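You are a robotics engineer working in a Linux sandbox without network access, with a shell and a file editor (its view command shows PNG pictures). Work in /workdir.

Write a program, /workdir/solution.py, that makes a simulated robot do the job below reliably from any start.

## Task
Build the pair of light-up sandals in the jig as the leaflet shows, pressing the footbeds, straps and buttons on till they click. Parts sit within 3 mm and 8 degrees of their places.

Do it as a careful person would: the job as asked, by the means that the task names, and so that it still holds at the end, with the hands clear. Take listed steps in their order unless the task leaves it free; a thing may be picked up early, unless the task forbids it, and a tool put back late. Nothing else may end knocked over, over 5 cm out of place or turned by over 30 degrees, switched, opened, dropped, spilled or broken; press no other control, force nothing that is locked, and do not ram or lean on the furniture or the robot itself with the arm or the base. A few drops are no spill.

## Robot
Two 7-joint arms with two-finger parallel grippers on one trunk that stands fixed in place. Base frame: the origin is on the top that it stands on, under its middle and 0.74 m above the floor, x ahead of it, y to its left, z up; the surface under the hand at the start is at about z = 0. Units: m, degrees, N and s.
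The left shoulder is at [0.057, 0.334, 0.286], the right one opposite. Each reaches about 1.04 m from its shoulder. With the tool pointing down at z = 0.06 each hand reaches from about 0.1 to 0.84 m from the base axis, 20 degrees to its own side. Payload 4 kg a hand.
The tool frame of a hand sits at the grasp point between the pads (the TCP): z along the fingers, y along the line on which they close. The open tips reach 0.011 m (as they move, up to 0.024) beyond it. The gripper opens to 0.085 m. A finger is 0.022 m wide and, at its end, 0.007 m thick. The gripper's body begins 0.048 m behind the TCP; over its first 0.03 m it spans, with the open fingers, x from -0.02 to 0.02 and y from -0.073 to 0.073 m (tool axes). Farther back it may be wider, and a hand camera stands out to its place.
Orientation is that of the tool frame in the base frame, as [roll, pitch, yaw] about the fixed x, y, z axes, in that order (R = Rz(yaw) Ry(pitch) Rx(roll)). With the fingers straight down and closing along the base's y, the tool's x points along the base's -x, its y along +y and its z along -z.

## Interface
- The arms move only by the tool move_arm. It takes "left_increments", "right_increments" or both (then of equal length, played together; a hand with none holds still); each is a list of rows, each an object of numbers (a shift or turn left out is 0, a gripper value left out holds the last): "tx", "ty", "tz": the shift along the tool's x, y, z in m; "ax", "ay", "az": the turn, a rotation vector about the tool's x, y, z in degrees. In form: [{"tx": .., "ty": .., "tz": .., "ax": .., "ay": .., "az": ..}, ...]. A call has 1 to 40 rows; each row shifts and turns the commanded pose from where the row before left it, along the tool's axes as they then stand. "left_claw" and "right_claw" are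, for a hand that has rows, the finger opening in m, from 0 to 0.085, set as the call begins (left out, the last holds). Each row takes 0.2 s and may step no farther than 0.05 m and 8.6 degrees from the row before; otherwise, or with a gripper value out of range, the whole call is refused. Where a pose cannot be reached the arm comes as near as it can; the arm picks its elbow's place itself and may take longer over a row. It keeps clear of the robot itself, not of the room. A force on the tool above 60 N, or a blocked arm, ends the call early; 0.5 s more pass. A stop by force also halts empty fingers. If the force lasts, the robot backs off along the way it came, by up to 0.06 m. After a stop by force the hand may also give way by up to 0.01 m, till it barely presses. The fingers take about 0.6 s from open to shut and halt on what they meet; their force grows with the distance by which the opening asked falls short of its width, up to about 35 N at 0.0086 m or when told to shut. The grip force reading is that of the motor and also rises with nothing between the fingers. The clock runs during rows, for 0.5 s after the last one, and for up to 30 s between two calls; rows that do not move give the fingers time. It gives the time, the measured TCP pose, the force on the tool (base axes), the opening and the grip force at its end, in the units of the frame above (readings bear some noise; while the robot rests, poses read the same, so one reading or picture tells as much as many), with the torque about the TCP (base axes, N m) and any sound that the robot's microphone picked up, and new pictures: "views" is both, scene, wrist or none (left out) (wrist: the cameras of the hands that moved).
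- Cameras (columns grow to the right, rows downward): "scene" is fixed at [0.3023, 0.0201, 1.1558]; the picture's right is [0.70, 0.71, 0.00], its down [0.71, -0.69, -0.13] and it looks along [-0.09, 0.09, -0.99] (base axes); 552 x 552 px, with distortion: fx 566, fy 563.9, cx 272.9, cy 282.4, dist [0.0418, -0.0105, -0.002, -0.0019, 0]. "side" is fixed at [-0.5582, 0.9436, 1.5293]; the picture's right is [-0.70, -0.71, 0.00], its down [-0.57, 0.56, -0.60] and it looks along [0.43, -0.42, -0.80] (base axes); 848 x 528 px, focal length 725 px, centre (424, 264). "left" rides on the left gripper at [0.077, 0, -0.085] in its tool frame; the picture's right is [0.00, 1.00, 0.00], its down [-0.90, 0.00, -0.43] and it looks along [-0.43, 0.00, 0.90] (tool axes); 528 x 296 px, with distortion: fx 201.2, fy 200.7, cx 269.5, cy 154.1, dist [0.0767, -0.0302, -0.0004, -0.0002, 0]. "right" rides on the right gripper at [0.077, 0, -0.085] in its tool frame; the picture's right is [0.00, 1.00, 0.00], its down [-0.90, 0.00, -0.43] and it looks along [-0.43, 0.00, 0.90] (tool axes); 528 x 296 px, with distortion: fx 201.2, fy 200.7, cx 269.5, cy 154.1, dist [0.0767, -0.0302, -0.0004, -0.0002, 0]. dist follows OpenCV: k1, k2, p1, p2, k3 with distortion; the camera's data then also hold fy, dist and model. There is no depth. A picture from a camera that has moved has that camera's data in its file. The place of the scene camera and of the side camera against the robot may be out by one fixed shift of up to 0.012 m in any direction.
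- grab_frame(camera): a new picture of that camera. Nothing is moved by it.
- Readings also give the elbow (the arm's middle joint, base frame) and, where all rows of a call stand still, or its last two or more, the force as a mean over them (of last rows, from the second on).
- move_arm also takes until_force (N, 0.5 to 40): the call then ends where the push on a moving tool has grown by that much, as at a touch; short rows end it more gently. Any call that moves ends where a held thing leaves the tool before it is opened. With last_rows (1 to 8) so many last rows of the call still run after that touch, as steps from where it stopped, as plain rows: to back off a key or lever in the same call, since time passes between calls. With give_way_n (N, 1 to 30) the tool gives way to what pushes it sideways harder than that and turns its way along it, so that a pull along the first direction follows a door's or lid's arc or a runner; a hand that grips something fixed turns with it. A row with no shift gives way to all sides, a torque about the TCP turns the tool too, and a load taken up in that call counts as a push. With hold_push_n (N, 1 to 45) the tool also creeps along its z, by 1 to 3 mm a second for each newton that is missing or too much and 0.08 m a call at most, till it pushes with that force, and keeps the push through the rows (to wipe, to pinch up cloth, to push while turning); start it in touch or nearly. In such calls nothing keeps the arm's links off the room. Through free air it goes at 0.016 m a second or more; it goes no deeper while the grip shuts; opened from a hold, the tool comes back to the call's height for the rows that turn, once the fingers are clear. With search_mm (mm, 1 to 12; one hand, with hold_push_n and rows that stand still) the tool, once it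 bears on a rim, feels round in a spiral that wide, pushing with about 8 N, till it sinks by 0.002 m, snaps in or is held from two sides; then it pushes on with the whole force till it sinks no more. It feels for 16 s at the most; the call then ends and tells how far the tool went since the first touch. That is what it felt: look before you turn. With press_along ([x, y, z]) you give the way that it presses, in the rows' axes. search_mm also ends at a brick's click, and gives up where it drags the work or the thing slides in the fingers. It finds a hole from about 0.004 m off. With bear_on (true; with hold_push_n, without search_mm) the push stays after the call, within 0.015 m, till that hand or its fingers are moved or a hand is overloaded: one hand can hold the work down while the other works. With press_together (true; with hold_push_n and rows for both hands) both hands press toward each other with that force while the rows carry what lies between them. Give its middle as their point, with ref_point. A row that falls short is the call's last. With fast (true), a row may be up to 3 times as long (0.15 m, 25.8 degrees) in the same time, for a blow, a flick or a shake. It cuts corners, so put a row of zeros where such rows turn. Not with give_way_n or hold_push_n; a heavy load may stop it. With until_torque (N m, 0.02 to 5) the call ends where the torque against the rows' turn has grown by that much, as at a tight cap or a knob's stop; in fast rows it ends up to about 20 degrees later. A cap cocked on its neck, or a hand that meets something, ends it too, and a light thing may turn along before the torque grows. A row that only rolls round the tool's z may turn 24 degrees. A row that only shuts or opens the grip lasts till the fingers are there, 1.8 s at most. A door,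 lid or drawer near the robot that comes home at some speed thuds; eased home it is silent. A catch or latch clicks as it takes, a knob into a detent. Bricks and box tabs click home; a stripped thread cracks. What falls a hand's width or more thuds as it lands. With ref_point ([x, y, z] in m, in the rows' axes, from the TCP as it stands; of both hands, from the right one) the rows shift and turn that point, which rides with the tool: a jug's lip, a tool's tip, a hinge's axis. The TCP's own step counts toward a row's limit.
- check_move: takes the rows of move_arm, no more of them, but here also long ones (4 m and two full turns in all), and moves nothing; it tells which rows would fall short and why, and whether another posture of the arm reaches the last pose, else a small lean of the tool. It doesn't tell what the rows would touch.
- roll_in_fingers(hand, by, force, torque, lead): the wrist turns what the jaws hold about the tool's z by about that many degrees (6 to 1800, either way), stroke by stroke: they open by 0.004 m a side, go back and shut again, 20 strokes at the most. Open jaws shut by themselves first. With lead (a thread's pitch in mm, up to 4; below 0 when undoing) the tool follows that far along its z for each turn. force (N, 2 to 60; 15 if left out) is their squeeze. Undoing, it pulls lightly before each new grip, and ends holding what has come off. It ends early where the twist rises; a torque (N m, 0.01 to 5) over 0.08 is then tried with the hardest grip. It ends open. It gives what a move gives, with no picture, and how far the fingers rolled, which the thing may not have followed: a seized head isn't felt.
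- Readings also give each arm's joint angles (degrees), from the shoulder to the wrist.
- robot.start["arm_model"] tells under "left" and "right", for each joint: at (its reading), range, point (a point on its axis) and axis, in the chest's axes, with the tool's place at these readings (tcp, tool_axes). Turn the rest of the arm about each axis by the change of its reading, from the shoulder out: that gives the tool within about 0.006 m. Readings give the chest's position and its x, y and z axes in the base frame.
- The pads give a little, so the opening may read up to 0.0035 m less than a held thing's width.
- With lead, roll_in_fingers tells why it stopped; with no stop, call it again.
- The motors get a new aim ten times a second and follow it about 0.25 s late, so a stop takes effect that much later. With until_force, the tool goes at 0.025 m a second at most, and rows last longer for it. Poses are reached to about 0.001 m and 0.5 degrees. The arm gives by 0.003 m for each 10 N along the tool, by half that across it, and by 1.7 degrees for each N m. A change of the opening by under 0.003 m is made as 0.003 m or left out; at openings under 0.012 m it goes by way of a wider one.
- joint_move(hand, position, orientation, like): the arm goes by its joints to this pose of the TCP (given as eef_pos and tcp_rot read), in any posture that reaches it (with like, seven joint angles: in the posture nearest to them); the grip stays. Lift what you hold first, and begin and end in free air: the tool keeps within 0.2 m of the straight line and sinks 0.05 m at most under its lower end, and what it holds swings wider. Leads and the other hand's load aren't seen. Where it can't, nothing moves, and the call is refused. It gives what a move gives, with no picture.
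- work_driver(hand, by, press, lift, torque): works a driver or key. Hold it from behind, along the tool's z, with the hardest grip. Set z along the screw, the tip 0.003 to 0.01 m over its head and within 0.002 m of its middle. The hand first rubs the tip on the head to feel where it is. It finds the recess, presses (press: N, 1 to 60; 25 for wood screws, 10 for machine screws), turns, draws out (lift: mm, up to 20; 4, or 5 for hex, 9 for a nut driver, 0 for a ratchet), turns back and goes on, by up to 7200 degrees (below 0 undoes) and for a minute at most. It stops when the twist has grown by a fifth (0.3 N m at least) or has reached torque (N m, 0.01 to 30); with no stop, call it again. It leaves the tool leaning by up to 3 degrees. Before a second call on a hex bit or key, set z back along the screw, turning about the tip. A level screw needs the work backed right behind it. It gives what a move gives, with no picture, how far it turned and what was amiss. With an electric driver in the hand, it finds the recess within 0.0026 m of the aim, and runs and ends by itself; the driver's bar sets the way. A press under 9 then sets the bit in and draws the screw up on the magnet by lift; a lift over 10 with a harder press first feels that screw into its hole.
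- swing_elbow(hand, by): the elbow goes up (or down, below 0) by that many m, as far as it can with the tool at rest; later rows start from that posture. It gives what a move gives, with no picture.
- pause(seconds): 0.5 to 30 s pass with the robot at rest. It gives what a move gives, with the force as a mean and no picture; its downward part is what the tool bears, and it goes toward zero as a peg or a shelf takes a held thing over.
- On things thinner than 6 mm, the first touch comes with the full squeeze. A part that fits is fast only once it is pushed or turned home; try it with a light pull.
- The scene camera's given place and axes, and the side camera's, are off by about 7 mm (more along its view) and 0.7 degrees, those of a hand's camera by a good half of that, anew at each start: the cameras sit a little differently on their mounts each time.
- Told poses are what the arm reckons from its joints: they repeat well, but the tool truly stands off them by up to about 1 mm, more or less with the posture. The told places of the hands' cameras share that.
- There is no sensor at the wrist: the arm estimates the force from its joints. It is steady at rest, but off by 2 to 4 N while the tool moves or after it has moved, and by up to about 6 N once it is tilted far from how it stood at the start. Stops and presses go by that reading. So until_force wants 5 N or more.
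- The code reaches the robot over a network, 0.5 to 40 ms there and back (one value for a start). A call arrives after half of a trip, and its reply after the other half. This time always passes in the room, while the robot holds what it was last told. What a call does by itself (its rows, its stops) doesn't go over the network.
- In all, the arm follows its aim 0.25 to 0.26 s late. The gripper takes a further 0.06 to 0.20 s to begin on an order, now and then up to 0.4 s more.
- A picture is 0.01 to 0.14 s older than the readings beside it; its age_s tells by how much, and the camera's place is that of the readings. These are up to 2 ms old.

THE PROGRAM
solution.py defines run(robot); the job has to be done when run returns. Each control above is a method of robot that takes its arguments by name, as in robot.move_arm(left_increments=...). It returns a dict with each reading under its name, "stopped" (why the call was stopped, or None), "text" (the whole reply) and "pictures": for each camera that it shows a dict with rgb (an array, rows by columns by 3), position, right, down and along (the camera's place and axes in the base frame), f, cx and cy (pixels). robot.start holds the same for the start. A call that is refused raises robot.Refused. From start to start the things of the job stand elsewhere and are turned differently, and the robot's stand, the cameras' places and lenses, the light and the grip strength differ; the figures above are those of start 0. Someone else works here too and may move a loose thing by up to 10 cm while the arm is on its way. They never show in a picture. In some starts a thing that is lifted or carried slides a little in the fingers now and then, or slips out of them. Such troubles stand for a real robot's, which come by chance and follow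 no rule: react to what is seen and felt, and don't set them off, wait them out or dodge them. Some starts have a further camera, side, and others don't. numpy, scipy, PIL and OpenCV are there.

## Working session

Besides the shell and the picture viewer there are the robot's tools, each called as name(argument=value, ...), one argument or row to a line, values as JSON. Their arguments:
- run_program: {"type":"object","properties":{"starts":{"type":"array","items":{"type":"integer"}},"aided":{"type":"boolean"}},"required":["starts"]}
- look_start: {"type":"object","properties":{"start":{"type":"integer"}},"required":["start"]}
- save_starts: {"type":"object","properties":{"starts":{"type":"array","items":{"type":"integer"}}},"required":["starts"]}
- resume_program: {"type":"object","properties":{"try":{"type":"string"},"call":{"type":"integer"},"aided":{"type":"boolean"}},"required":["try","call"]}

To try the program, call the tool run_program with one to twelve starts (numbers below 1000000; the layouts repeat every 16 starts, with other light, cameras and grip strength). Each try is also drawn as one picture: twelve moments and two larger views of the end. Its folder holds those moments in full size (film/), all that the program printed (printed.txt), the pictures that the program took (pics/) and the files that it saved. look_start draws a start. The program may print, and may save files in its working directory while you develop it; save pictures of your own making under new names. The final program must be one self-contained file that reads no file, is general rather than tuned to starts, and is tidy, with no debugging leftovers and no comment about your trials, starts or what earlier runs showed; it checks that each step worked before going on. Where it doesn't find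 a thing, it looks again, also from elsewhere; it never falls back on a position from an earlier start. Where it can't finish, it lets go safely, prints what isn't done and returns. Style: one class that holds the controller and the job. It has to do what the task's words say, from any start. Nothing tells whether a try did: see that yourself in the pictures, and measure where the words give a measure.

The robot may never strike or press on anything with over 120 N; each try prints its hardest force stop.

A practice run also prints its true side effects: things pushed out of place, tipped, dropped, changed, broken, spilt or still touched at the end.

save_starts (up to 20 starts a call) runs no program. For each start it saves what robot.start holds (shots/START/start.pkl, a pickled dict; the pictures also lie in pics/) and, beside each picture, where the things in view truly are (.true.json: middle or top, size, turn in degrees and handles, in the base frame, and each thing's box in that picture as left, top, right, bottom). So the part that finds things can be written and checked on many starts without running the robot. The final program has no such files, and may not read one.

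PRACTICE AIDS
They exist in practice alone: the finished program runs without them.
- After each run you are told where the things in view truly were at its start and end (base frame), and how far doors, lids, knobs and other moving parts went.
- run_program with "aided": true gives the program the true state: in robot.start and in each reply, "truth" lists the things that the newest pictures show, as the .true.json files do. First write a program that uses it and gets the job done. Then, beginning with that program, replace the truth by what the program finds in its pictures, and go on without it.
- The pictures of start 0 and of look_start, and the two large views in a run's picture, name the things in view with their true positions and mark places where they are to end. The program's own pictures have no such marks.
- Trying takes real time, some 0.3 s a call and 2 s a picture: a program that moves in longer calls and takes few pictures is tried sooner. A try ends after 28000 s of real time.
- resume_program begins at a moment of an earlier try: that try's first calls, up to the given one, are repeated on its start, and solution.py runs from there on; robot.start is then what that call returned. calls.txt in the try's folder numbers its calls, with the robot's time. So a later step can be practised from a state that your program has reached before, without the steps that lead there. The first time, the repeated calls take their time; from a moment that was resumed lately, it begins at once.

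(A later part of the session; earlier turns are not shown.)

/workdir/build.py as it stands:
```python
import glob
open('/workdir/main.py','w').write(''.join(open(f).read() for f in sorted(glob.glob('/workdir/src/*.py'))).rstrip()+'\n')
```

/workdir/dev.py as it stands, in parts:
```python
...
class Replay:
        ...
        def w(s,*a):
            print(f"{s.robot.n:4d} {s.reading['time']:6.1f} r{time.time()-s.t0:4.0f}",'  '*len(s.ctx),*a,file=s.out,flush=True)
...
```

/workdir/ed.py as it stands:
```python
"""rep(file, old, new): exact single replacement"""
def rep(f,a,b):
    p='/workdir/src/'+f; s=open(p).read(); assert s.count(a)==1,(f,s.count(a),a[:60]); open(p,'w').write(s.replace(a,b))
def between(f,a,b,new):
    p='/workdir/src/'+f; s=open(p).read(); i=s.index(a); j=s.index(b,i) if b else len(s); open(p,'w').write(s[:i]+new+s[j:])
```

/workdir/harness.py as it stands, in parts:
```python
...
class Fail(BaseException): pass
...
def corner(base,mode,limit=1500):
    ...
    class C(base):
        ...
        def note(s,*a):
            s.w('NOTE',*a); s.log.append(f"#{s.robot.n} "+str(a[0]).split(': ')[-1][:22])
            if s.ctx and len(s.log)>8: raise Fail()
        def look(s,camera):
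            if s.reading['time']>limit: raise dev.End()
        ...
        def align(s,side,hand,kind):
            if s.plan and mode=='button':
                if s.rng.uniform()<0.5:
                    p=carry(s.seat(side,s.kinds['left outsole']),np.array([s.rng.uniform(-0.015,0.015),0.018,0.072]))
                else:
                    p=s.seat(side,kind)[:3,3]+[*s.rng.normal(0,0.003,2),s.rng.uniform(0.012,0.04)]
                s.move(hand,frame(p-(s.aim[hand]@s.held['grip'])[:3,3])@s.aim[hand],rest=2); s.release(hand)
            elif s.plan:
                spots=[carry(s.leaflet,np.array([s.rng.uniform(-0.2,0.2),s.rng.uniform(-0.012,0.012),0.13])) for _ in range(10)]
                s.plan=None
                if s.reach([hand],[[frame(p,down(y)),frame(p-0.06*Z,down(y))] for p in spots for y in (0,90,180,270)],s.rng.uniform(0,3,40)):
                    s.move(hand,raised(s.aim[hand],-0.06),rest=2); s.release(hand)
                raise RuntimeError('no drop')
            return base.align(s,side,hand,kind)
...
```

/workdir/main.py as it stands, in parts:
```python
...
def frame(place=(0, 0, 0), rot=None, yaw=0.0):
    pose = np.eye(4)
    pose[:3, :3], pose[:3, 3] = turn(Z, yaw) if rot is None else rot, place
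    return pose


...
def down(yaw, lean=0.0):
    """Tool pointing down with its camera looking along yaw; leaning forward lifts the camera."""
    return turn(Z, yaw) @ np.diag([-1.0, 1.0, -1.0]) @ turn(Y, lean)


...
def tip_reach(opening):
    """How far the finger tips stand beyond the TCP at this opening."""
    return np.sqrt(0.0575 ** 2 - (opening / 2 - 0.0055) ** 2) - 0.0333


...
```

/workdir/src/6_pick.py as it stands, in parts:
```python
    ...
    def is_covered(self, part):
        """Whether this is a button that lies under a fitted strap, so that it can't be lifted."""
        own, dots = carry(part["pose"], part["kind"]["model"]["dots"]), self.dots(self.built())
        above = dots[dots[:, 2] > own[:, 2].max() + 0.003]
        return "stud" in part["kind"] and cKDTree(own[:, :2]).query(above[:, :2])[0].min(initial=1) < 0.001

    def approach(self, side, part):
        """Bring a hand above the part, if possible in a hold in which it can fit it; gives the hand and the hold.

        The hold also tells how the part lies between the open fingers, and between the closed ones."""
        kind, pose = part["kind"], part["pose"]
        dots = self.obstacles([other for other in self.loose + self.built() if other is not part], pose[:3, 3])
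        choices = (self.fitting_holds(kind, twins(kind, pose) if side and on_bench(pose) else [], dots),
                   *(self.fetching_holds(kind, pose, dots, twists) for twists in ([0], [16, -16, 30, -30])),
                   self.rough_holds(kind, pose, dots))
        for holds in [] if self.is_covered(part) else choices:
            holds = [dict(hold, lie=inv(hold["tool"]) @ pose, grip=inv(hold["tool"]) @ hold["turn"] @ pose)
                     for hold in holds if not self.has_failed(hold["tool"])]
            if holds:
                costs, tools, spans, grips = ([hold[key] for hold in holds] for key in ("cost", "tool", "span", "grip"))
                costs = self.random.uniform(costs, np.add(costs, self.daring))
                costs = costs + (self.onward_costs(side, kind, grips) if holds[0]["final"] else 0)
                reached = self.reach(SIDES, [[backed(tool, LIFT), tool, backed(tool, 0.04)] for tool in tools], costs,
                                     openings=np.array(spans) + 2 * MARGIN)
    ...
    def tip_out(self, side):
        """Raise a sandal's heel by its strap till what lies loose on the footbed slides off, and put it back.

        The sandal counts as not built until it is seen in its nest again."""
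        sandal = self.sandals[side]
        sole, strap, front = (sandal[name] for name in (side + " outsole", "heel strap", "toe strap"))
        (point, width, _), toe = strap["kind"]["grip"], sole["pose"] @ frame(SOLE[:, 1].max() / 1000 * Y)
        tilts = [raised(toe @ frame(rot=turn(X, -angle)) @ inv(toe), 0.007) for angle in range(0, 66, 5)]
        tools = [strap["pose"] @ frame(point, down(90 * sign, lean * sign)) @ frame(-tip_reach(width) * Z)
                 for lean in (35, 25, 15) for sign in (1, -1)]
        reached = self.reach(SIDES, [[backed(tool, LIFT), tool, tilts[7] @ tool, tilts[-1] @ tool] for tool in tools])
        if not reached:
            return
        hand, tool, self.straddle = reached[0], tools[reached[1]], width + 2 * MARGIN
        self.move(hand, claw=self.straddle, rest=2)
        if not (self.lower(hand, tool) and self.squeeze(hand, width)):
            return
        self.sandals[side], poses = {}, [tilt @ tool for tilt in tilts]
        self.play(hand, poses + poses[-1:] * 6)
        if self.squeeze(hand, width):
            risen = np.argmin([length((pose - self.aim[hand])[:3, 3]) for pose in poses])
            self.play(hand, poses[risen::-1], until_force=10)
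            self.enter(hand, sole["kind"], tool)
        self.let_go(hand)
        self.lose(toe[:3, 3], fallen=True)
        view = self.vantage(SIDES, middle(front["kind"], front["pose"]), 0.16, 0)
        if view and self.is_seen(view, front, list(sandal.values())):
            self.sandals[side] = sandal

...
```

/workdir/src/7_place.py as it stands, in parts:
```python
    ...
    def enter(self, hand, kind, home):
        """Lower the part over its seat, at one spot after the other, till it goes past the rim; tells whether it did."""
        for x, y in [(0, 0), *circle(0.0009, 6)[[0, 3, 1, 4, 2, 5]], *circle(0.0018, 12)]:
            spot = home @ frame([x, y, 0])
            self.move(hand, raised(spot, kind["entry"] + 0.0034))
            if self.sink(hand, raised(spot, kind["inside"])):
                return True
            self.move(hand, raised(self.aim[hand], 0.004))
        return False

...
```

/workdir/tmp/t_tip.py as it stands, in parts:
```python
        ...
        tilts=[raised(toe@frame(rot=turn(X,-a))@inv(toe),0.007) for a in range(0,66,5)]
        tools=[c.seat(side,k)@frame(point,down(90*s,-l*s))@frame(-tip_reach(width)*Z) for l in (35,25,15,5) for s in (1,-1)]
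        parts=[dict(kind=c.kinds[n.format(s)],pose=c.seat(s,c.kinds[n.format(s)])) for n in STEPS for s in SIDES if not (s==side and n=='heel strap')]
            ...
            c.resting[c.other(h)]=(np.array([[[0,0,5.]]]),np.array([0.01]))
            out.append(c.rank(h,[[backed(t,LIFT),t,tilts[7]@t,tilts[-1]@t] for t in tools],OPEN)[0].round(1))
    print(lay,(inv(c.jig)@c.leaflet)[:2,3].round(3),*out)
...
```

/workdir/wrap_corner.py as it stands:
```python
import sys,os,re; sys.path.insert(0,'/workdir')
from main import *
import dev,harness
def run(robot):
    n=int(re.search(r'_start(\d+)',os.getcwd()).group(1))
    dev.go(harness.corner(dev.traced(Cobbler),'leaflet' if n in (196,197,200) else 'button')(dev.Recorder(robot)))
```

```bash
cd /workdir && cat > tmp/e.py <<'EOF'
from ed import *
rep('src/7_place.py','"""Lower the part over its seat, at one spot after the other, till it goes past the rim; tells whether it did."""',
 '"""Lower the part at one spot after the other over its seat; tells whether it has gone past the rim."""')
rep('src/6_pick.py','''down(90 * sign, lean * sign)) @ frame(-tip_reach(width) * Z)
                 for lean in (35, 25, 15) for sign in (1, -1)]''','''down(90 * sign, -lean * sign)) @ frame(-tip_reach(width) * Z)
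                 for lean in range(0, 40, 3) for sign in (1, -1)]''')
rep('src/6_pick.py','for holds in [] if self.is_covered(part) else choices:','for holds in [] if self.is_covered(part) or len(self.shunned) > 6 else choices:')
rep('harness.py','''            if s.ctx and len(s.log)>8: raise Fail()
        def look''','''            if s.ctx and len(s.log)>12: raise Fail()
        def approach(s,side,part):
            if len(s.log)>=2: s.daring=max(s.daring,0.01)
            return base.approach(s,side,part)
        def tip_out(s,side):
            s.w('TIP',side); s.log.append(f'#{s.robot.n} TIP'); base.tip_out(s,side); s.w('TIPPED',len(s.sandals[side])); s.log.append(f'#{s.robot.n} n{len(s.sandals[side])}')
        def look''')
rep('harness.py','if s.rng.uniform()<0.5:\n                    p=carry','if s.rng.uniform()<0.75:\n                    p=carry')
EOF
./py tmp/e.py && python3 build.py && sed -i 's/for l in (35,25,15,5)/for l in range(0,40,3)/; s/\[0\].round(1))$/[0].min().round(1))/' tmp/t_tip.py && ./py tmp/t_tip.py; awk 'length>120' src/*.py; grep -n "def go" -A25 dev.py; sed -n 80,140p dev.py
```

```text
        """Lower the part over its seat, at one spot after the other, till it goes past the rim; tells whether it did."""
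133:def go(c):
134-    import time
135-    t=time.time()
136-    try: c.build()
137-    except End: print('gave up')
138-    print('refusals',c.robot.__dict__.get('refusals',0),'real %.0f'%(time.time()-t))
139-
140-def rundir(key):
141-    import glob
142-    a,_,b=key.partition('_')
143-    return glob.glob(f'/workdir/runs/{int(a):03d}_start{b or "*"}')[0]
144-
145-def offline(run,n,cls=None):
146-    """A Cobbler in the state of call n of that run, without a robot."""
147-    import main
148-    d=rundir(run); start=pickle.load(open(d+'/log.pkl','rb'))[2]
149-    c=(cls or main.Cobbler)(types.SimpleNamespace(start=start,Refused=KeyError)); st=n if isinstance(n,dict) else pickle.load(open(f'{d}/state_{n}.pkl','rb')); un=lambda p:dict(p,kind=c.kinds[p['kind']])
150-    arms=c.arms; c.__dict__.update(st); c.arms=arms; c.loose=[un(p) for p in c.loose]; c.sandals={a:{k:un(p) for k,p in x.items()} for a,x in c.sandals.items()}
151-    return c
152-
153-def replay(run,n,cls=None):
154-    """A Cobbler in the state of call n of that run, with a robot that repeats the run's replies from there."""
155-    c=offline(run,n,cls); r=Replay(rundir(run)+'/log.pkl'); r.n=n; c.robot=r; c.troubles=(RuntimeError,r.Refused)
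156-    return c
            try: return base.play(s,hand,poses,claw,**how)
            finally:
                r=s.reading; who=[f.name for f in traceback.extract_stack()[-4:-1] if f.name not in('move','play')][-1]
                extra={k:v for k,v in r.items() if not k.startswith(('left','right','chest')) and k not in('text','time','pictures','truth') and v}
                s.w(who,hand[0],'z%.1f'%(s.tool(hand)[2,3]*1e3),'err',(s.tool(hand)-s.aim[hand])[:3,3]*1e3,'F',r[hand+'_contact_force'],'w%.1f'%(r[hand+'_gripper_width']*1e3),'g',r[hand+'_finger_force'],extra or '')
        def look(s,camera):
            v=base.look(s,camera); v['n']=s.robot.n; return v
        def locate(s,kind,views,place,guesses):
            st=state_of(s); score,P=base.locate(s,kind,views,place,guesses)
            pickle.dump(dict(st=st,kind=kind['name'],views=[v['n'] for v in views],place=place,guesses=guesses,score=score,pose=P),open(f'study_{s.robot.n}.pkl','wb'))
            s.w('STUDY',[v['n'] for v in views],(place*1e3).round(),'%.2f'%score,*([] if P is None else [(main.middle(kind,P)*1e3).round(),'up',P[2,:3].round(2),'yaw %.0f'%heading(P)]))
            return score,P
        def approach(s,side,part):
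            st=state_of(s,part)
            try: return base.approach(s,side,part)
            except RuntimeError:
                pickle.dump(dict(st=st,side=side),open(f'approach_{s.robot.n}.pkl','wb')); raise
    def wrapm(name,show):
        def f(s,*a,**k):
            s.w('>',name,show(s,*a)); s.ctx.append(name)
            try: return getattr(super(T,s),name)(*a,**k)
            finally: s.ctx.pop()
        setattr(T,name,f)
    def snap(s,side,kind):
        pickle.dump(state_of(s),open(f'state_{s.robot.n}.pkl','wb'))
        return f"==== {side} {kind['name']}"
    wrapm('install',snap)
    wrapm('pick',lambda s,side,p:f"{p['pose'][:2,3]*1e3} {heading(p['pose']):.0f} worth {p['worth']:.2f}")
    wrapm('place',lambda s,*a:'')
    wrapm('set_aside',lambda s,*a:'')
    wrapm('press_from_above',lambda s,*a:'')
    wrapm('search',lambda s,*a:'')
    wrapm('enter',lambda s,h,k,home:f"home z {home[2,3]*1e3:.1f}")
    wrapm('travel',lambda s,h,t,q:f"{h} {t[:3,3]*1e3} yaw {heading(t):.0f} lean {np.degrees(np.arccos(-t[2,2].clip(-1,1))):.0f}")
    return T

STATE='reading aim resting mount jig leaflet unseen active straddle arms random last_place interest'.split()
def state_of(s,part=None):
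    import copy
    pack=lambda p:dict(p,kind=p['kind']['name'],**({'this':True} if p is part else {}))
    st={k:getattr(s,k) for k in STATE+['fallen','doubted','shunned']}; st.update(loose=[pack(p) for p in s.loose],sandals={a:{n:pack(p) for n,p in d.items()} for a,d in s.sandals.items()})
    st['reading']={k:v for k,v in st['reading'].items() if k!='pictures'}
    return copy.deepcopy(st)
def resumed(cls,robot,run,n):
    """cls in the state that it had at call n of that run."""
    import glob
    d=rundir(run); r=Recorder(robot,pickle.load(open(d+'/log.pkl','rb'))[2]); r.n=n
    pickle.dump(('offset',{},n),r._f)
    c=cls(r); st=pickle.load(open(f'{d}/state_{n}.pkl','rb')); un=lambda p:dict(p,kind=c.kinds[p['kind']])
    c.__dict__.update(st); c.loose=[un(p) for p in c.loose]; c.sandals={a:{k:un(p) for k,p in x.items()} for a,x in c.sandals.items()}
    c.prepare=lambda:True
    return c

def go(c):
    import time
    t=time.time()
    try: c.build()
    except End: print('gave up')
    print('refusals',c.robot.__dict__.get('refusals',0),'real %.0f'%(time.time()-t))

def rundir(key):Traceback (most recent call last):
  File "/workdir/tmp/e.py", line 2, in <module>
    rep('src/7_place.py','"""Lower the part over its seat, at one spot after the other, till it goes past the rim; tells whether it did."""',
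    ~~~^^^^^^^^^^^^^^^^^^^^^^^^^^^^^^^^^^^^^^^^^^^^^^^^^^^^^^^^^^^^^^^^^^^^^^^^^^^^^^^^^^^^^^^^^^^^^^^^^^^^^^^^^^^^^^^^^^^^^^^^^^^^^^^^^^^^^^
     '"""Lower the part at one spot after the other over its seat; tells whether it has gone past the rim."""')
     ^^^^^^^^^^^^^^^^^^^^^^^^^^^^^^^^^^^^^^^^^^^^^^^^^^^^^^^^^^^^^^^^^^^^^^^^^^^^^^^^^^^^^^^^^^^^^^^^^^^^^^^^^^
  File "/workdir/ed.py", line 3, in rep
    p='/workdir/src/'+f; s=open(p).read(); assert s.count(a)==1,(f,s.count(a),a[:60]); open(p,'w').write(s.replace(a,b))
                           ~~~~^^^
FileNotFoundError: [Errno 2] No such file or directory: '/workdir/src/src/7_place.py'
```

```bash
cd /workdir && sed -i "s#rep('src/#rep('#; s#rep('harness.py'#rep('../harness.py'#" tmp/e.py && ./py tmp/e.py && python3 build.py && sed -i 's/for l in (35,25,15,5)/for l in range(0,40,3)/; s/\[0\].round(1))$/[0].min().round(1))/' tmp/t_tip.py && ./py tmp/t_tip.py; awk 'length>120' src/*.py
```

```text
12 [-0.01  0.24] 1.3 0.2 0.4 0.2
10 [0.05 0.25] 0.2 0.5 0.2 inf
9 [0.07 0.25] 0.2 inf inf inf
8 [-0.01  0.2 ] inf 0.2 0.4 0.2
5 [-0.05  0.21] 0.2 0.4 0.2 inf
4 [0.07 0.22] 0.3 0.4 0.2 0.7
7 [0.03 0.2 ] 0.3 0.8 0.1 inf
1 [-0.04  0.22] inf 0.2 0.4 0.2
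0 [-0.01  0.25] inf 1.4 0.8 0.2
6 [-0.03  0.22] 0.3 0.6 0.3 inf
3 [0.04 0.23] 0.3 0.8 0.1 inf
15 [0.05 0.23] inf 1.6 1.0 0.2
14 [-0.04  0.18] 0.6 0.2 0.4 0.4
13 [0.03 0.24] 0.4 0.4 0.2 0.6
[12.2, 12.2, 11.7, 11.7, 11.1, 11.1, 10.5, 10.5, 10.0, 10.0, 9.4, 9.4, 8.9, 8.9, 8.3, 8.3, 7.8, 7.8, 7.3, 7.3, 6.8, 6.8, 6.3, 6.3, 5.8, 5.8, 5.3, 5.3]
```

```bash
cd /workdir && cp wrap_corner.py solution.py
```

```text
(no output)
```

run_program(
  starts=[201,202,204,160,161,164,165,167,169,198],
  aided=true,
)

```text
start 201: the program ran to its end; ended at 1505 s after 790 calls; force stops 0; side effects: none; picture: runs/039_start201/film.png
truly, at the start (base frame, m): left outsole middle [0.209, -0.016, 0.009], turned -100.0 degrees; light module middle [0.04, -0.102, 0.004], turned 63.0 degrees; arch shank middle [0.239, 0.262, 0.004], turned -64.0 degrees; ball cushion middle [0.372, 0.367, 0.004], turned 139.0 degrees; right outsole middle [0.271, -0.362, 0.009], turned -106.0 degrees; light module middle [0.183, -0.689, 0.004], turned 68.0 degrees; arch shank middle [0.119, -0.621, 0.004], turned -48.0 degrees; ball cushion middle [0.174, -0.583, 0.004], turned -178.0 degrees; left footbed middle [0.22, -0.497, 0.005], turned -77.0 degrees; toe strap middle [0.429, 0.091, 0.025], turned 85.0 degrees; flower button middle [0.024, 0.104, 0.005], turned -36.0 degrees; instep strap middle [0.011, 0.241, 0.03], turned 75.0 degrees; round button middle [0.381, -0.01, 0.005], turned 64.0 degrees; heel strap middle [0.189, 0.353, 0.023], turned -1.0 degrees; right footbed middle [0.209, 0.119, 0.005], turned -71.0 degrees; toe strap middle [0.382, -0.621, 0.025], turned 17.0 degrees
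truly, at the end (base frame, m): left outsole middle [0.226, -0.126, 0.019], turned -90.0 degrees; light module middle [0.04, -0.102, 0.004], turned 63.0 degrees; arch shank middle [0.239, 0.262, 0.004], turned -64.0 degrees; ball cushion middle [0.372, 0.367, 0.004], turned 139.0 degrees; right outsole middle [0.227, -0.234, 0.019], turned -90.0 degrees; light module middle [0.183, -0.689, 0.004], turned 68.0 degrees; ball cushion middle [0.174, -0.583, 0.004], turned -178.0 degrees; left footbed middle [0.226, -0.126, 0.029], turned -90.0 degrees; toe strap middle [0.265, -0.127, 0.044], turned 89.0 degrees; flower button middle [0.024, 0.104, 0.005], turned -36.0 degrees; instep strap middle [0.223, -0.126, 0.049], turned -91.0 degrees; round button middle [0.223, -0.126, 0.08], turned 101.0 degrees; heel strap middle [0.161, -0.126, 0.042], turned -91.0 degrees; right footbed middle [0.227, -0.234, 0.029], turned -90.0 degrees; toe strap middle [0.266, -0.234, 0.044], turned 90.0 degrees; flower button middle [0.425, -0.128, 0.005], turned -126.0 degrees
ok 534 l round 506s #570 no hand can get at it; #588 TIP; #606 n5; #606 no hand can get at it
TIME 748 r round button #785 it slipped out of the 
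gave up
refusals 0 real 1686

start 202: the program ran to its end; ended at 1500 s after 818 calls; force stops 0; side effects: none; picture: runs/039_start202/film.png
truly, at the start (base frame, m): left outsole middle [0.191, 0.047, 0.009], turned -83.0 degrees; light module middle [0.111, 0.26, 0.004], turned -69.0 degrees; arch shank middle [0.336, 0.246, 0.004], turned -125.0 degrees; ball cushion middle [0.423, 0.355, 0.004], turned -4.0 degrees; right outsole middle [0.23, -0.29, 0.009], turned -81.0 degrees; light module middle [0.124, -0.491, 0.004], turned -15.0 degrees; arch shank middle [0.215, -0.531, 0.004], turned -109.0 degrees; ball cushion middle [0.11, -0.564, 0.004], turned 177.0 degrees; left footbed middle [0.242, -0.409, 0.005], turned -110.0 degrees; toe strap middle [0.406, 0.088, 0.025], turned 125.0 degrees; flower button middle [0.35, 0.423, 0.005], turned 107.0 degrees; instep strap middle [0.319, 0.169, 0.03], turned 33.0 degrees; round button middle [0.43, -0.117, 0.005], turned -4.0 degrees; heel strap middle [0.456, 0.26, 0.023], turned 175.0 degrees; right footbed middle [0.187, 0.172, 0.005], turned -90.0 degrees; toe strap middle [0.276, -0.665, 0.025], turned 25.0 degrees
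truly, at the end (base frame, m): left outsole middle [0.275, -0.077, 0.019], turned -90.0 degrees; arch shank middle [0.336, 0.246, 0.004], turned -125.0 degrees; ball cushion middle [0.423, 0.355, 0.004], turned -4.0 degrees; right outsole middle [0.277, -0.183, 0.019], turned -90.0 degrees; light module middle [0.124, -0.491, 0.004], turned -15.0 degrees; arch shank middle [0.215, -0.531, 0.004], turned -109.0 degrees; ball cushion middle [0.11, -0.564, 0.004], turned 177.0 degrees; left footbed middle [0.275, -0.077, 0.029], turned -91.0 degrees; toe strap middle [0.314, -0.077, 0.044], turned 90.0 degrees; flower button middle [0.338, 0.108, 0.005], turned -15.0 degrees; instep strap middle [0.272, -0.077, 0.049], turned 91.0 degrees; round button middle [0.272, -0.077, 0.08], turned -51.0 degrees; heel strap middle [0.21, -0.077, 0.042], turned -91.0 degrees; right footbed middle [0.277, -0.183, 0.029], turned -90.0 degrees; toe strap middle [0.316, -0.183, 0.044], turned 90.0 degrees; flower button middle [0.428, -0.395, 0.005], turned 174.0 degrees
ok 444 l round 184s 
ok 539 r round 331s 
TIME 693 l flower button #711 it slipped out of the ; #729 no hand can get at it; #747 TIP; #765 n6; #765 no hand can get at it
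gave up
refusals 0 real 1726

start 204: the program ran to its end; ended at 1503 s after 716 calls; force stops 0; side effects: none; picture: runs/039_start204/film.png
truly, at the start (base frame, m): left outsole middle [0.302, 0.261, 0.009], turned -93.0 degrees; light module middle [0.545, 0.43, 0.004], turned 11.0 degrees; arch shank middle [0.125, 0.422, 0.004], turned -79.0 degrees; ball cushion middle [0.368, 0.535, 0.004], turned 65.0 degrees; right outsole middle [0.346, -0.089, 0.009], turned -108.0 degrees; light module middle [0.369, -0.487, 0.004], turned 166.0 degrees; arch shank middle [0.268, -0.392, 0.004], turned -52.0 degrees; ball cushion middle [0.442, -0.3, 0.004], turned 6.0 degrees; left footbed middle [0.339, -0.223, 0.005], turned -96.0 degrees; toe strap middle [0.043, 0.434, 0.025], turned -147.0 degrees; flower button middle [0.456, 0.326, 0.005], turned -84.0 degrees; instep strap middle [0.171, 0.357, 0.03], turned -106.0 degrees; round button middle [0.507, 0.335, 0.005], turned -93.0 degrees; heel strap middle [0.232, 0.585, 0.023], turned -148.0 degrees; right footbed middle [0.308, 0.39, 0.005], turned -54.0 degrees; toe strap middle [0.325, -0.327, 0.025], turned 76.0 degrees
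truly, at the end (base frame, m): left outsole middle [0.275, 0.123, 0.019], turned -90.0 degrees; light module middle [0.545, 0.43, 0.004], turned 11.0 degrees; arch shank middle [0.125, 0.422, 0.004], turned -79.0 degrees; ball cushion middle [0.368, 0.535, 0.004], turned 65.0 degrees; right outsole middle [0.277, 0.017, 0.019], turned -90.0 degrees; light module middle [0.369, -0.487, 0.004], turned 166.0 degrees; arch shank middle [0.268, -0.392, 0.004], turned -52.0 degrees; ball cushion middle [0.442, -0.3, 0.004], turned 6.0 degrees; left footbed middle [0.275, 0.123, 0.029], turned -90.0 degrees; toe strap middle [0.314, 0.123, 0.044], turned 90.0 degrees; flower button middle [0.456, 0.326, 0.005], turned -84.0 degrees; instep strap middle [0.272, 0.123, 0.049], turned -89.0 degrees; round button middle [0.506, 0.339, 0.008], turned 74.0 degrees; heel strap middle [0.21, 0.123, 0.042], turned -90.0 degrees; right footbed middle [0.277, 0.017, 0.029], turned -90.0 degrees; toe strap middle [0.316, 0.017, 0.044], turned 90.0 degrees
FAIL 506 l round 197s #543 no hand can get at it; #560 TIP; #589 n0; #589 no hand can get at it
TIME 589 l left outsole 
gave up
refusals 1 real 1786

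start 160: the program ran to its end; ended at 1518 s after 694 calls; force stops 0; side effects: none; picture: runs/039_start160/film.png
truly, at the start (base frame, m): left outsole middle [0.219, 0.353, 0.009], turned -96.0 degrees; light module middle [0.244, 0.709, 0.004], turned -136.0 degrees; arch shank middle [0.336, 0.633, 0.004], turned -110.0 degrees; ball cushion middle [0.079, 0.432, 0.004], turned -171.0 degrees; right outsole middle [0.334, 0.018, 0.009], turned -98.0 degrees; light module middle [0.378, -0.252, 0.004], turned -174.0 degrees; arch shank middle [0.331, -0.254, 0.004], turned -91.0 degrees; ball cushion middle [0.098, -0.084, 0.004], turned 46.0 degrees; left footbed middle [0.271, -0.118, 0.005], turned -94.0 degrees; toe strap middle [0.116, 0.641, 0.025], turned -154.0 degrees; flower button middle [0.387, 0.501, 0.005], turned -124.0 degrees; instep strap middle [0.418, 0.196, 0.03], turned -137.0 degrees; round button middle [0.449, 0.099, 0.005], turned -141.0 degrees; heel strap middle [0.432, 0.434, 0.023], turned -68.0 degrees; right footbed middle [0.268, 0.486, 0.005], turned -61.0 degrees; toe strap middle [0.509, -0.094, 0.025], turned 177.0 degrees
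truly, at the end (base frame, m): left outsole middle [0.277, 0.224, 0.019], turned -90.0 degrees; light module middle [0.244, 0.709, 0.004], turned -136.0 degrees; arch shank middle [0.336, 0.633, 0.004], turned -110.0 degrees; ball cushion middle [0.079, 0.432, 0.004], turned -171.0 degrees; right outsole middle [0.276, 0.116, 0.019], turned -90.0 degrees; light module middle [0.378, -0.252, 0.004], turned -174.0 degrees; arch shank middle [0.331, -0.254, 0.004], turned -91.0 degrees; ball cushion middle [0.098, -0.084, 0.004], turned 46.0 degrees; left footbed middle [0.277, 0.224, 0.029], turned -90.0 degrees; toe strap middle [0.316, 0.223, 0.044], turned 89.0 degrees; flower button middle [0.387, 0.501, 0.005], turned -124.0 degrees; instep strap middle [0.274, 0.224, 0.049], turned -89.0 degrees; round button middle [0.295, 0.232, 0.039], turned -110.0 degrees; heel strap middle [0.211, 0.224, 0.042], turned -90.0 degrees; right footbed middle [0.276, 0.116, 0.029], turned -90.0 degrees; toe strap middle [0.315, 0.117, 0.044], turned -90.0 degrees
FAIL 428 l round 294s #464 no hand can get at it; #481 TIP; #481 n5; #481 no hand can get at it; #500 TIP; #500 n5; #500 no hand can get at it; #517 TIP; #517 n5; #517 no hand can get at it; #536 TIP; #536 n5; #536 no hand
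FAIL 536 r round 195s #573 no hand can get at it; #591 TIP; #609 n0; #609 no hand can get at it
TIME 609 r right outsole 
gave up
refusals 0 real 1747

start 161: the program ran to its end; ended at 1560 s after 701 calls; force stops 0; side effects: as instep l is still touched; picture: runs/039_start161/film.png
truly, at the start (base frame, m): left outsole middle [0.272, 0.24, 0.009], turned -92.0 degrees; light module middle [0.092, 0.41, 0.004], turned -144.0 degrees; arch shank middle [0.248, 0.574, 0.004], turned -110.0 degrees; ball cushion middle [0.009, 0.466, 0.004], turned -24.0 degrees; right outsole middle [0.316, -0.083, 0.009], turned -91.0 degrees; light module middle [0.266, -0.425, 0.004], turned -28.0 degrees; arch shank middle [0.168, -0.404, 0.004], turned -49.0 degrees; ball cushion middle [0.493, -0.369, 0.004], turned 133.0 degrees; left footbed middle [0.216, -0.212, 0.005], turned -123.0 degrees; toe strap middle [0.116, 0.585, 0.025], turned 108.0 degrees; flower button middle [0.195, 0.435, 0.005], turned -122.0 degrees; instep strap middle [0.417, 0.279, 0.03], turned 43.0 degrees; round button middle [0.212, 0.508, 0.005], turned -42.0 degrees; heel strap middle [0.333, 0.498, 0.023], turned -97.0 degrees; right footbed middle [0.345, 0.384, 0.005], turned -89.0 degrees; toe strap middle [0.187, -0.495, 0.025], turned -164.0 degrees
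truly, at the end (base frame, m): left outsole middle [0.31, 0.122, 0.024], turned 92.0 degrees; light module middle [0.092, 0.41, 0.004], turned -144.0 degrees; arch shank middle [0.248, 0.574, 0.004], turned -110.0 degrees; ball cushion middle [0.009, 0.466, 0.004], turned -24.0 degrees; right outsole middle [0.277, 0.016, 0.019], turned -90.0 degrees; light module middle [0.266, -0.425, 0.004], turned -28.0 degrees; arch shank middle [0.168, -0.404, 0.004], turned -49.0 degrees; ball cushion middle [0.493, -0.369, 0.004], turned 133.0 degrees; left footbed middle [0.31, 0.122, 0.034], turned 92.0 degrees; toe strap middle [0.271, 0.121, 0.049], turned 92.0 degrees; flower button middle [0.195, 0.435, 0.005], turned -122.0 degrees; instep strap middle [0.343, -0.109, 0.141], turned -103.0 degrees; round button middle [0.475, 0.133, 0.005], turned -166.0 degrees; heel strap middle [0.375, 0.125, 0.047], turned 92.0 degrees; right footbed middle [0.277, 0.016, 0.029], turned -90.0 degrees; toe strap middle [0.316, 0.017, 0.044], turned -90.0 degrees
FAIL 457 l round 254s #513 no hand can get at it; #530 TIP; #549 n0; #549 no hand can get at it
FAIL 549 l left 379s 
TIME 655 l left footbed 
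gave up
refusals 0 real 1812

start 164: the program ran to its end; ended at 1502 s after 757 calls; force stops 0; side effects: none; picture: runs/039_start164/film.png
truly, at the start (base frame, m): left outsole middle [0.277, 0.146, 0.009], turned -105.0 degrees; light module middle [0.233, 0.487, 0.004], turned -132.0 degrees; arch shank middle [0.166, 0.462, 0.004], turned -95.0 degrees; ball cushion middle [0.412, 0.001, 0.004], turned -57.0 degrees; right outsole middle [0.241, -0.221, 0.009], turned -95.0 degrees; light module middle [0.123, -0.419, 0.004], turned 166.0 degrees; arch shank middle [0.221, -0.426, 0.004], turned -102.0 degrees; ball cushion middle [0.345, -0.54, 0.004], turned 91.0 degrees; left footbed middle [0.296, -0.331, 0.005], turned -93.0 degrees; toe strap middle [0.24, 0.349, 0.025], turned -49.0 degrees; flower button middle [0.475, 0.289, 0.005], turned 29.0 degrees; instep strap middle [0.079, 0.248, 0.03], turned 173.0 degrees; round button middle [0.418, 0.263, 0.005], turned -20.0 degrees; heel strap middle [0.346, 0.454, 0.023], turned 127.0 degrees; right footbed middle [0.251, 0.258, 0.005], turned -90.0 degrees; toe strap middle [0.44, -0.464, 0.025], turned -35.0 degrees
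truly, at the end (base frame, m): left outsole middle [0.276, 0.023, 0.019], turned -90.0 degrees; light module middle [0.233, 0.487, 0.004], turned -132.0 degrees; arch shank middle [0.166, 0.462, 0.004], turned -95.0 degrees; ball cushion middle [0.412, 0.001, 0.004], turned -57.0 degrees; right outsole middle [0.275, -0.083, 0.019], turned -90.0 degrees; arch shank middle [0.221, -0.426, 0.004], turned -102.0 degrees; ball cushion middle [0.345, -0.54, 0.004], turned 91.0 degrees; left footbed middle [0.276, 0.023, 0.029], turned -91.0 degrees; toe strap middle [0.315, 0.023, 0.044], turned -91.0 degrees; flower button middle [0.475, 0.289, 0.005], turned 29.0 degrees; instep strap middle [0.273, 0.023, 0.049], turned 90.0 degrees; round button middle [0.273, 0.023, 0.08], turned -26.0 degrees; heel strap middle [0.21, 0.023, 0.042], turned -91.0 degrees; right footbed middle [0.275, -0.083, 0.029], turned -90.0 degrees; toe strap middle [0.314, -0.083, 0.044], turned 89.0 degrees; flower button middle [0.422, -0.12, 0.005], turned -43.0 degrees
ok 399 l round 313s #435 no hand can get at it; #453 TIP; #472 n5; #472 no hand can get at it
ok 542 r round 549s #582 no hand can get at it; #600 TIP; #618 n5; #618 no hand can get at it
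TIME 751 l flower button 
gave up
refusals 0 real 1702

start 165: the program ran to its end; ended at 1521 s after 719 calls; force stops 0; side effects: as instep button l is still touched; picture: runs/039_start165/film.png
truly, at the start (base frame, m): left outsole middle [0.274, 0.087, 0.009], turned -91.0 degrees; light module middle [0.163, 0.368, 0.004], turned -150.0 degrees; arch shank middle [0.284, 0.366, 0.004], turned -107.0 degrees; ball cushion middle [0.346, 0.323, 0.004], turned -56.0 degrees; right outsole middle [0.274, -0.257, 0.009], turned -86.0 degrees; light module middle [0.323, -0.54, 0.004], turned 86.0 degrees; arch shank middle [0.176, -0.544, 0.004], turned -102.0 degrees; ball cushion middle [0.468, -0.373, 0.004], turned 174.0 degrees; left footbed middle [0.294, -0.36, 0.005], turned -91.0 degrees; toe strap middle [0.401, 0.055, 0.025], turned 68.0 degrees; flower button middle [0.293, 0.287, 0.005], turned -30.0 degrees; instep strap middle [0.082, 0.057, 0.03], turned 36.0 degrees; round button middle [0.115, -0.003, 0.005], turned -167.0 degrees; heel strap middle [0.153, 0.244, 0.023], turned 52.0 degrees; right footbed middle [0.29, 0.19, 0.005], turned -83.0 degrees; toe strap middle [0.217, -0.438, 0.025], turned -159.0 degrees
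truly, at the end (base frame, m): left outsole middle [0.275, -0.027, 0.02], turned -90.0 degrees; light module middle [0.163, 0.368, 0.004], turned -150.0 degrees; arch shank middle [0.284, 0.366, 0.004], turned -107.0 degrees; ball cushion middle [0.346, 0.323, 0.004], turned -56.0 degrees; right outsole middle [0.275, -0.133, 0.019], turned -90.0 degrees; light module middle [0.323, -0.54, 0.004], turned 86.0 degrees; arch shank middle [0.176, -0.544, 0.004], turned -102.0 degrees; ball cushion middle [0.468, -0.373, 0.004], turned 174.0 degrees; left footbed middle [0.275, -0.027, 0.03], turned -90.0 degrees; toe strap middle [0.314, -0.027, 0.044], turned 90.0 degrees; flower button middle [0.293, 0.287, 0.005], turned -30.0 degrees; instep strap middle [0.273, -0.027, 0.05], turned 91.0 degrees; round button middle [0.336, 0.13, 0.117], turned -56.0 degrees; heel strap middle [0.21, -0.027, 0.044], turned -90.0 degrees; right footbed middle [0.275, -0.133, 0.029], turned -90.0 degrees; toe strap middle [0.314, -0.133, 0.044], turned -90.0 degrees
TIME 524 l round button #560 it slipped out of the ; #616 no hand can get at it; #677 TIP; #696 n5; #696 no hand can get at it
gave up
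refusals 1 real 1680

start 167: the program ran to its end; ended at 1533 s after 712 calls; force stops 0; side effects: none; picture: runs/039_start167/film.png
truly, at the start (base frame, m): left outsole middle [0.258, 0.072, 0.009], turned -88.0 degrees; light module middle [0.189, 0.299, 0.004], turned -42.0 degrees; arch shank middle [0.26, 0.372, 0.004], turned -124.0 degrees; ball cushion middle [0.314, 0.294, 0.004], turned 6.0 degrees; right outsole middle [0.218, -0.277, 0.009], turned -89.0 degrees; light module middle [0.389, -0.518, 0.004], turned -107.0 degrees; arch shank middle [0.14, -0.515, 0.004], turned -111.0 degrees; ball cushion middle [0.299, -0.509, 0.004], turned -12.0 degrees; left footbed middle [0.256, -0.382, 0.005], turned -89.0 degrees; toe strap middle [0.178, 0.44, 0.025], turned -42.0 degrees; flower button middle [-0.018, 0.24, 0.005], turned -30.0 degrees; instep strap middle [0.446, 0.177, 0.03], turned -116.0 degrees; round button middle [0.283, 0.428, 0.005], turned 72.0 degrees; heel strap middle [-0.043, 0.095, 0.023], turned 180.0 degrees; right footbed middle [0.25, 0.198, 0.005], turned -99.0 degrees; toe strap middle [0.312, -0.588, 0.025], turned -166.0 degrees
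truly, at the end (base frame, m): left outsole middle [0.225, -0.027, 0.019], turned -90.0 degrees; light module middle [0.189, 0.299, 0.004], turned -42.0 degrees; arch shank middle [0.26, 0.372, 0.004], turned -124.0 degrees; ball cushion middle [0.314, 0.294, 0.004], turned 6.0 degrees; right outsole middle [0.227, -0.133, 0.019], turned -90.0 degrees; light module middle [0.389, -0.518, 0.004], turned -107.0 degrees; arch shank middle [0.14, -0.515, 0.004], turned -111.0 degrees; ball cushion middle [0.299, -0.509, 0.004], turned -12.0 degrees; left footbed middle [0.225, -0.027, 0.029], turned -90.0 degrees; toe strap middle [0.264, -0.027, 0.044], turned -90.0 degrees; flower button middle [-0.018, 0.24, 0.005], turned -30.0 degrees; instep strap middle [0.222, -0.027, 0.049], turned -90.0 degrees; round button middle [0.398, 0.019, 0.008], turned 0.0 degrees; heel strap middle [0.16, -0.027, 0.042], turned -90.0 degrees; right footbed middle [0.227, -0.133, 0.029], turned -89.0 degrees; toe strap middle [0.266, -0.133, 0.044], turned -90.0 degrees
FAIL 480 l round 213s #518 no hand can get at it; #548 TIP; #568 n0; #568 no hand can get at it
TIME 568 l left outsole 
gave up
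refusals 0 real 1784

start 169: the program ran to its end; ended at 1518 s after 724 calls; force stops 0; side effects: none; picture: runs/039_start169/film.png
truly, at the start (base frame, m): left outsole middle [0.209, -0.016, 0.009], turned -100.0 degrees; light module middle [0.04, -0.102, 0.004], turned 63.0 degrees; arch shank middle [0.239, 0.262, 0.004], turned -64.0 degrees; ball cushion middle [0.372, 0.367, 0.004], turned 139.0 degrees; right outsole middle [0.271, -0.362, 0.009], turned -106.0 degrees; light module middle [0.183, -0.689, 0.004], turned 68.0 degrees; arch shank middle [0.119, -0.621, 0.004], turned -48.0 degrees; ball cushion middle [0.174, -0.583, 0.004], turned -178.0 degrees; left footbed middle [0.22, -0.497, 0.005], turned -77.0 degrees; toe strap middle [0.429, 0.091, 0.025], turned 85.0 degrees; flower button middle [0.024, 0.104, 0.005], turned -36.0 degrees; instep strap middle [0.011, 0.241, 0.03], turned 75.0 degrees; round button middle [0.381, -0.01, 0.005], turned 64.0 degrees; heel strap middle [0.189, 0.353, 0.023], turned -1.0 degrees; right footbed middle [0.209, 0.119, 0.005], turned -71.0 degrees; toe strap middle [0.382, -0.621, 0.025], turned 17.0 degrees
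truly, at the end (base frame, m): left outsole middle [0.226, -0.127, 0.019], turned -90.0 degrees; light module middle [0.04, -0.102, 0.004], turned 63.0 degrees; arch shank middle [0.239, 0.262, 0.004], turned -64.0 degrees; ball cushion middle [0.372, 0.367, 0.004], turned 139.0 degrees; right outsole middle [0.227, -0.234, 0.019], turned -90.0 degrees; light module middle [0.183, -0.689, 0.004], turned 68.0 degrees; arch shank middle [0.119, -0.621, 0.004], turned -48.0 degrees; left footbed middle [0.226, -0.127, 0.029], turned -90.0 degrees; toe strap middle [0.265, -0.127, 0.044], turned 90.0 degrees; flower button middle [0.024, 0.104, 0.005], turned -36.0 degrees; instep strap middle [0.223, -0.127, 0.049], turned -90.0 degrees; round button middle [0.319, -0.375, 0.008], turned -162.0 degrees; heel strap middle [0.16, -0.127, 0.042], turned -90.0 degrees; right footbed middle [0.227, -0.234, 0.029], turned -89.0 degrees; toe strap middle [0.266, -0.233, 0.044], turned 90.0 degrees; flower button middle [0.425, -0.128, 0.005], turned -126.0 degrees
FAIL 533 l round 207s #571 no hand can get at it; #603 TIP; #621 n0; #621 no hand can get at it
TIME 621 l left outsole 
gave up
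refusals 0 real 1753

start 198: the program ran to its end; ended at 1504 s after 760 calls; force stops 0; side effects: none; picture: runs/039_start198/film.png
truly, at the start (base frame, m): left outsole middle [0.169, 0.041, 0.009], turned -79.0 degrees; light module middle [0.365, 0.261, 0.004], turned -112.0 degrees; arch shank middle [0.274, 0.322, 0.004], turned -88.0 degrees; ball cushion middle [0.306, 0.241, 0.004], turned -173.0 degrees; right outsole middle [0.212, -0.318, 0.009], turned -86.0 degrees; light module middle [0.283, -0.663, 0.004], turned 122.0 degrees; arch shank middle [0.126, -0.544, 0.004], turned -53.0 degrees; ball cushion middle [-0.014, -0.459, 0.004], turned 115.0 degrees; left footbed middle [0.237, -0.436, 0.005], turned -86.0 degrees; toe strap middle [0.35, 0.051, 0.025], turned 133.0 degrees; flower button middle [0.123, 0.141, 0.005], turned -104.0 degrees; instep strap middle [0.395, 0.149, 0.03], turned -62.0 degrees; round button middle [0.055, 0.17, 0.005], turned -141.0 degrees; heel strap middle [0.204, 0.257, 0.023], turned 6.0 degrees; right footbed middle [0.24, 0.153, 0.005], turned -87.0 degrees; toe strap middle [0.101, -0.424, 0.025], turned -24.0 degrees
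truly, at the end (base frame, m): left outsole middle [0.275, -0.077, 0.019], turned -90.0 degrees; light module middle [0.365, 0.261, 0.004], turned -112.0 degrees; arch shank middle [0.274, 0.322, 0.004], turned -88.0 degrees; ball cushion middle [0.306, 0.241, 0.004], turned -173.0 degrees; right outsole middle [0.275, -0.183, 0.019], turned -90.0 degrees; light module middle [0.283, -0.663, 0.004], turned 122.0 degrees; arch shank middle [0.126, -0.544, 0.004], turned -53.0 degrees; ball cushion middle [-0.014, -0.459, 0.004], turned 115.0 degrees; left footbed middle [0.275, -0.077, 0.029], turned -90.0 degrees; toe strap middle [0.314, -0.077, 0.044], turned 90.0 degrees; flower button middle [0.123, 0.141, 0.005], turned -104.0 degrees; instep strap middle [0.272, -0.077, 0.049], turned -91.0 degrees; round button middle [0.272, -0.077, 0.08], turned -137.0 degrees; heel strap middle [0.21, -0.077, 0.042], turned -91.0 degrees; right footbed middle [0.275, -0.183, 0.029], turned -90.0 degrees; toe strap middle [0.314, -0.183, 0.044], turned -90.0 degrees
ok 456 l round 380s #495 no hand can get at it; #513 TIP; #531 n5; #531 no hand can get at it; #549 the fingers didn't get
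TIME 621 r round button #639 it slipped out of the ; #657 no hand can get at it; #675 TIP; #695 n5; #695 no hand can get at it
gave up
refusals 0 real 1722
```

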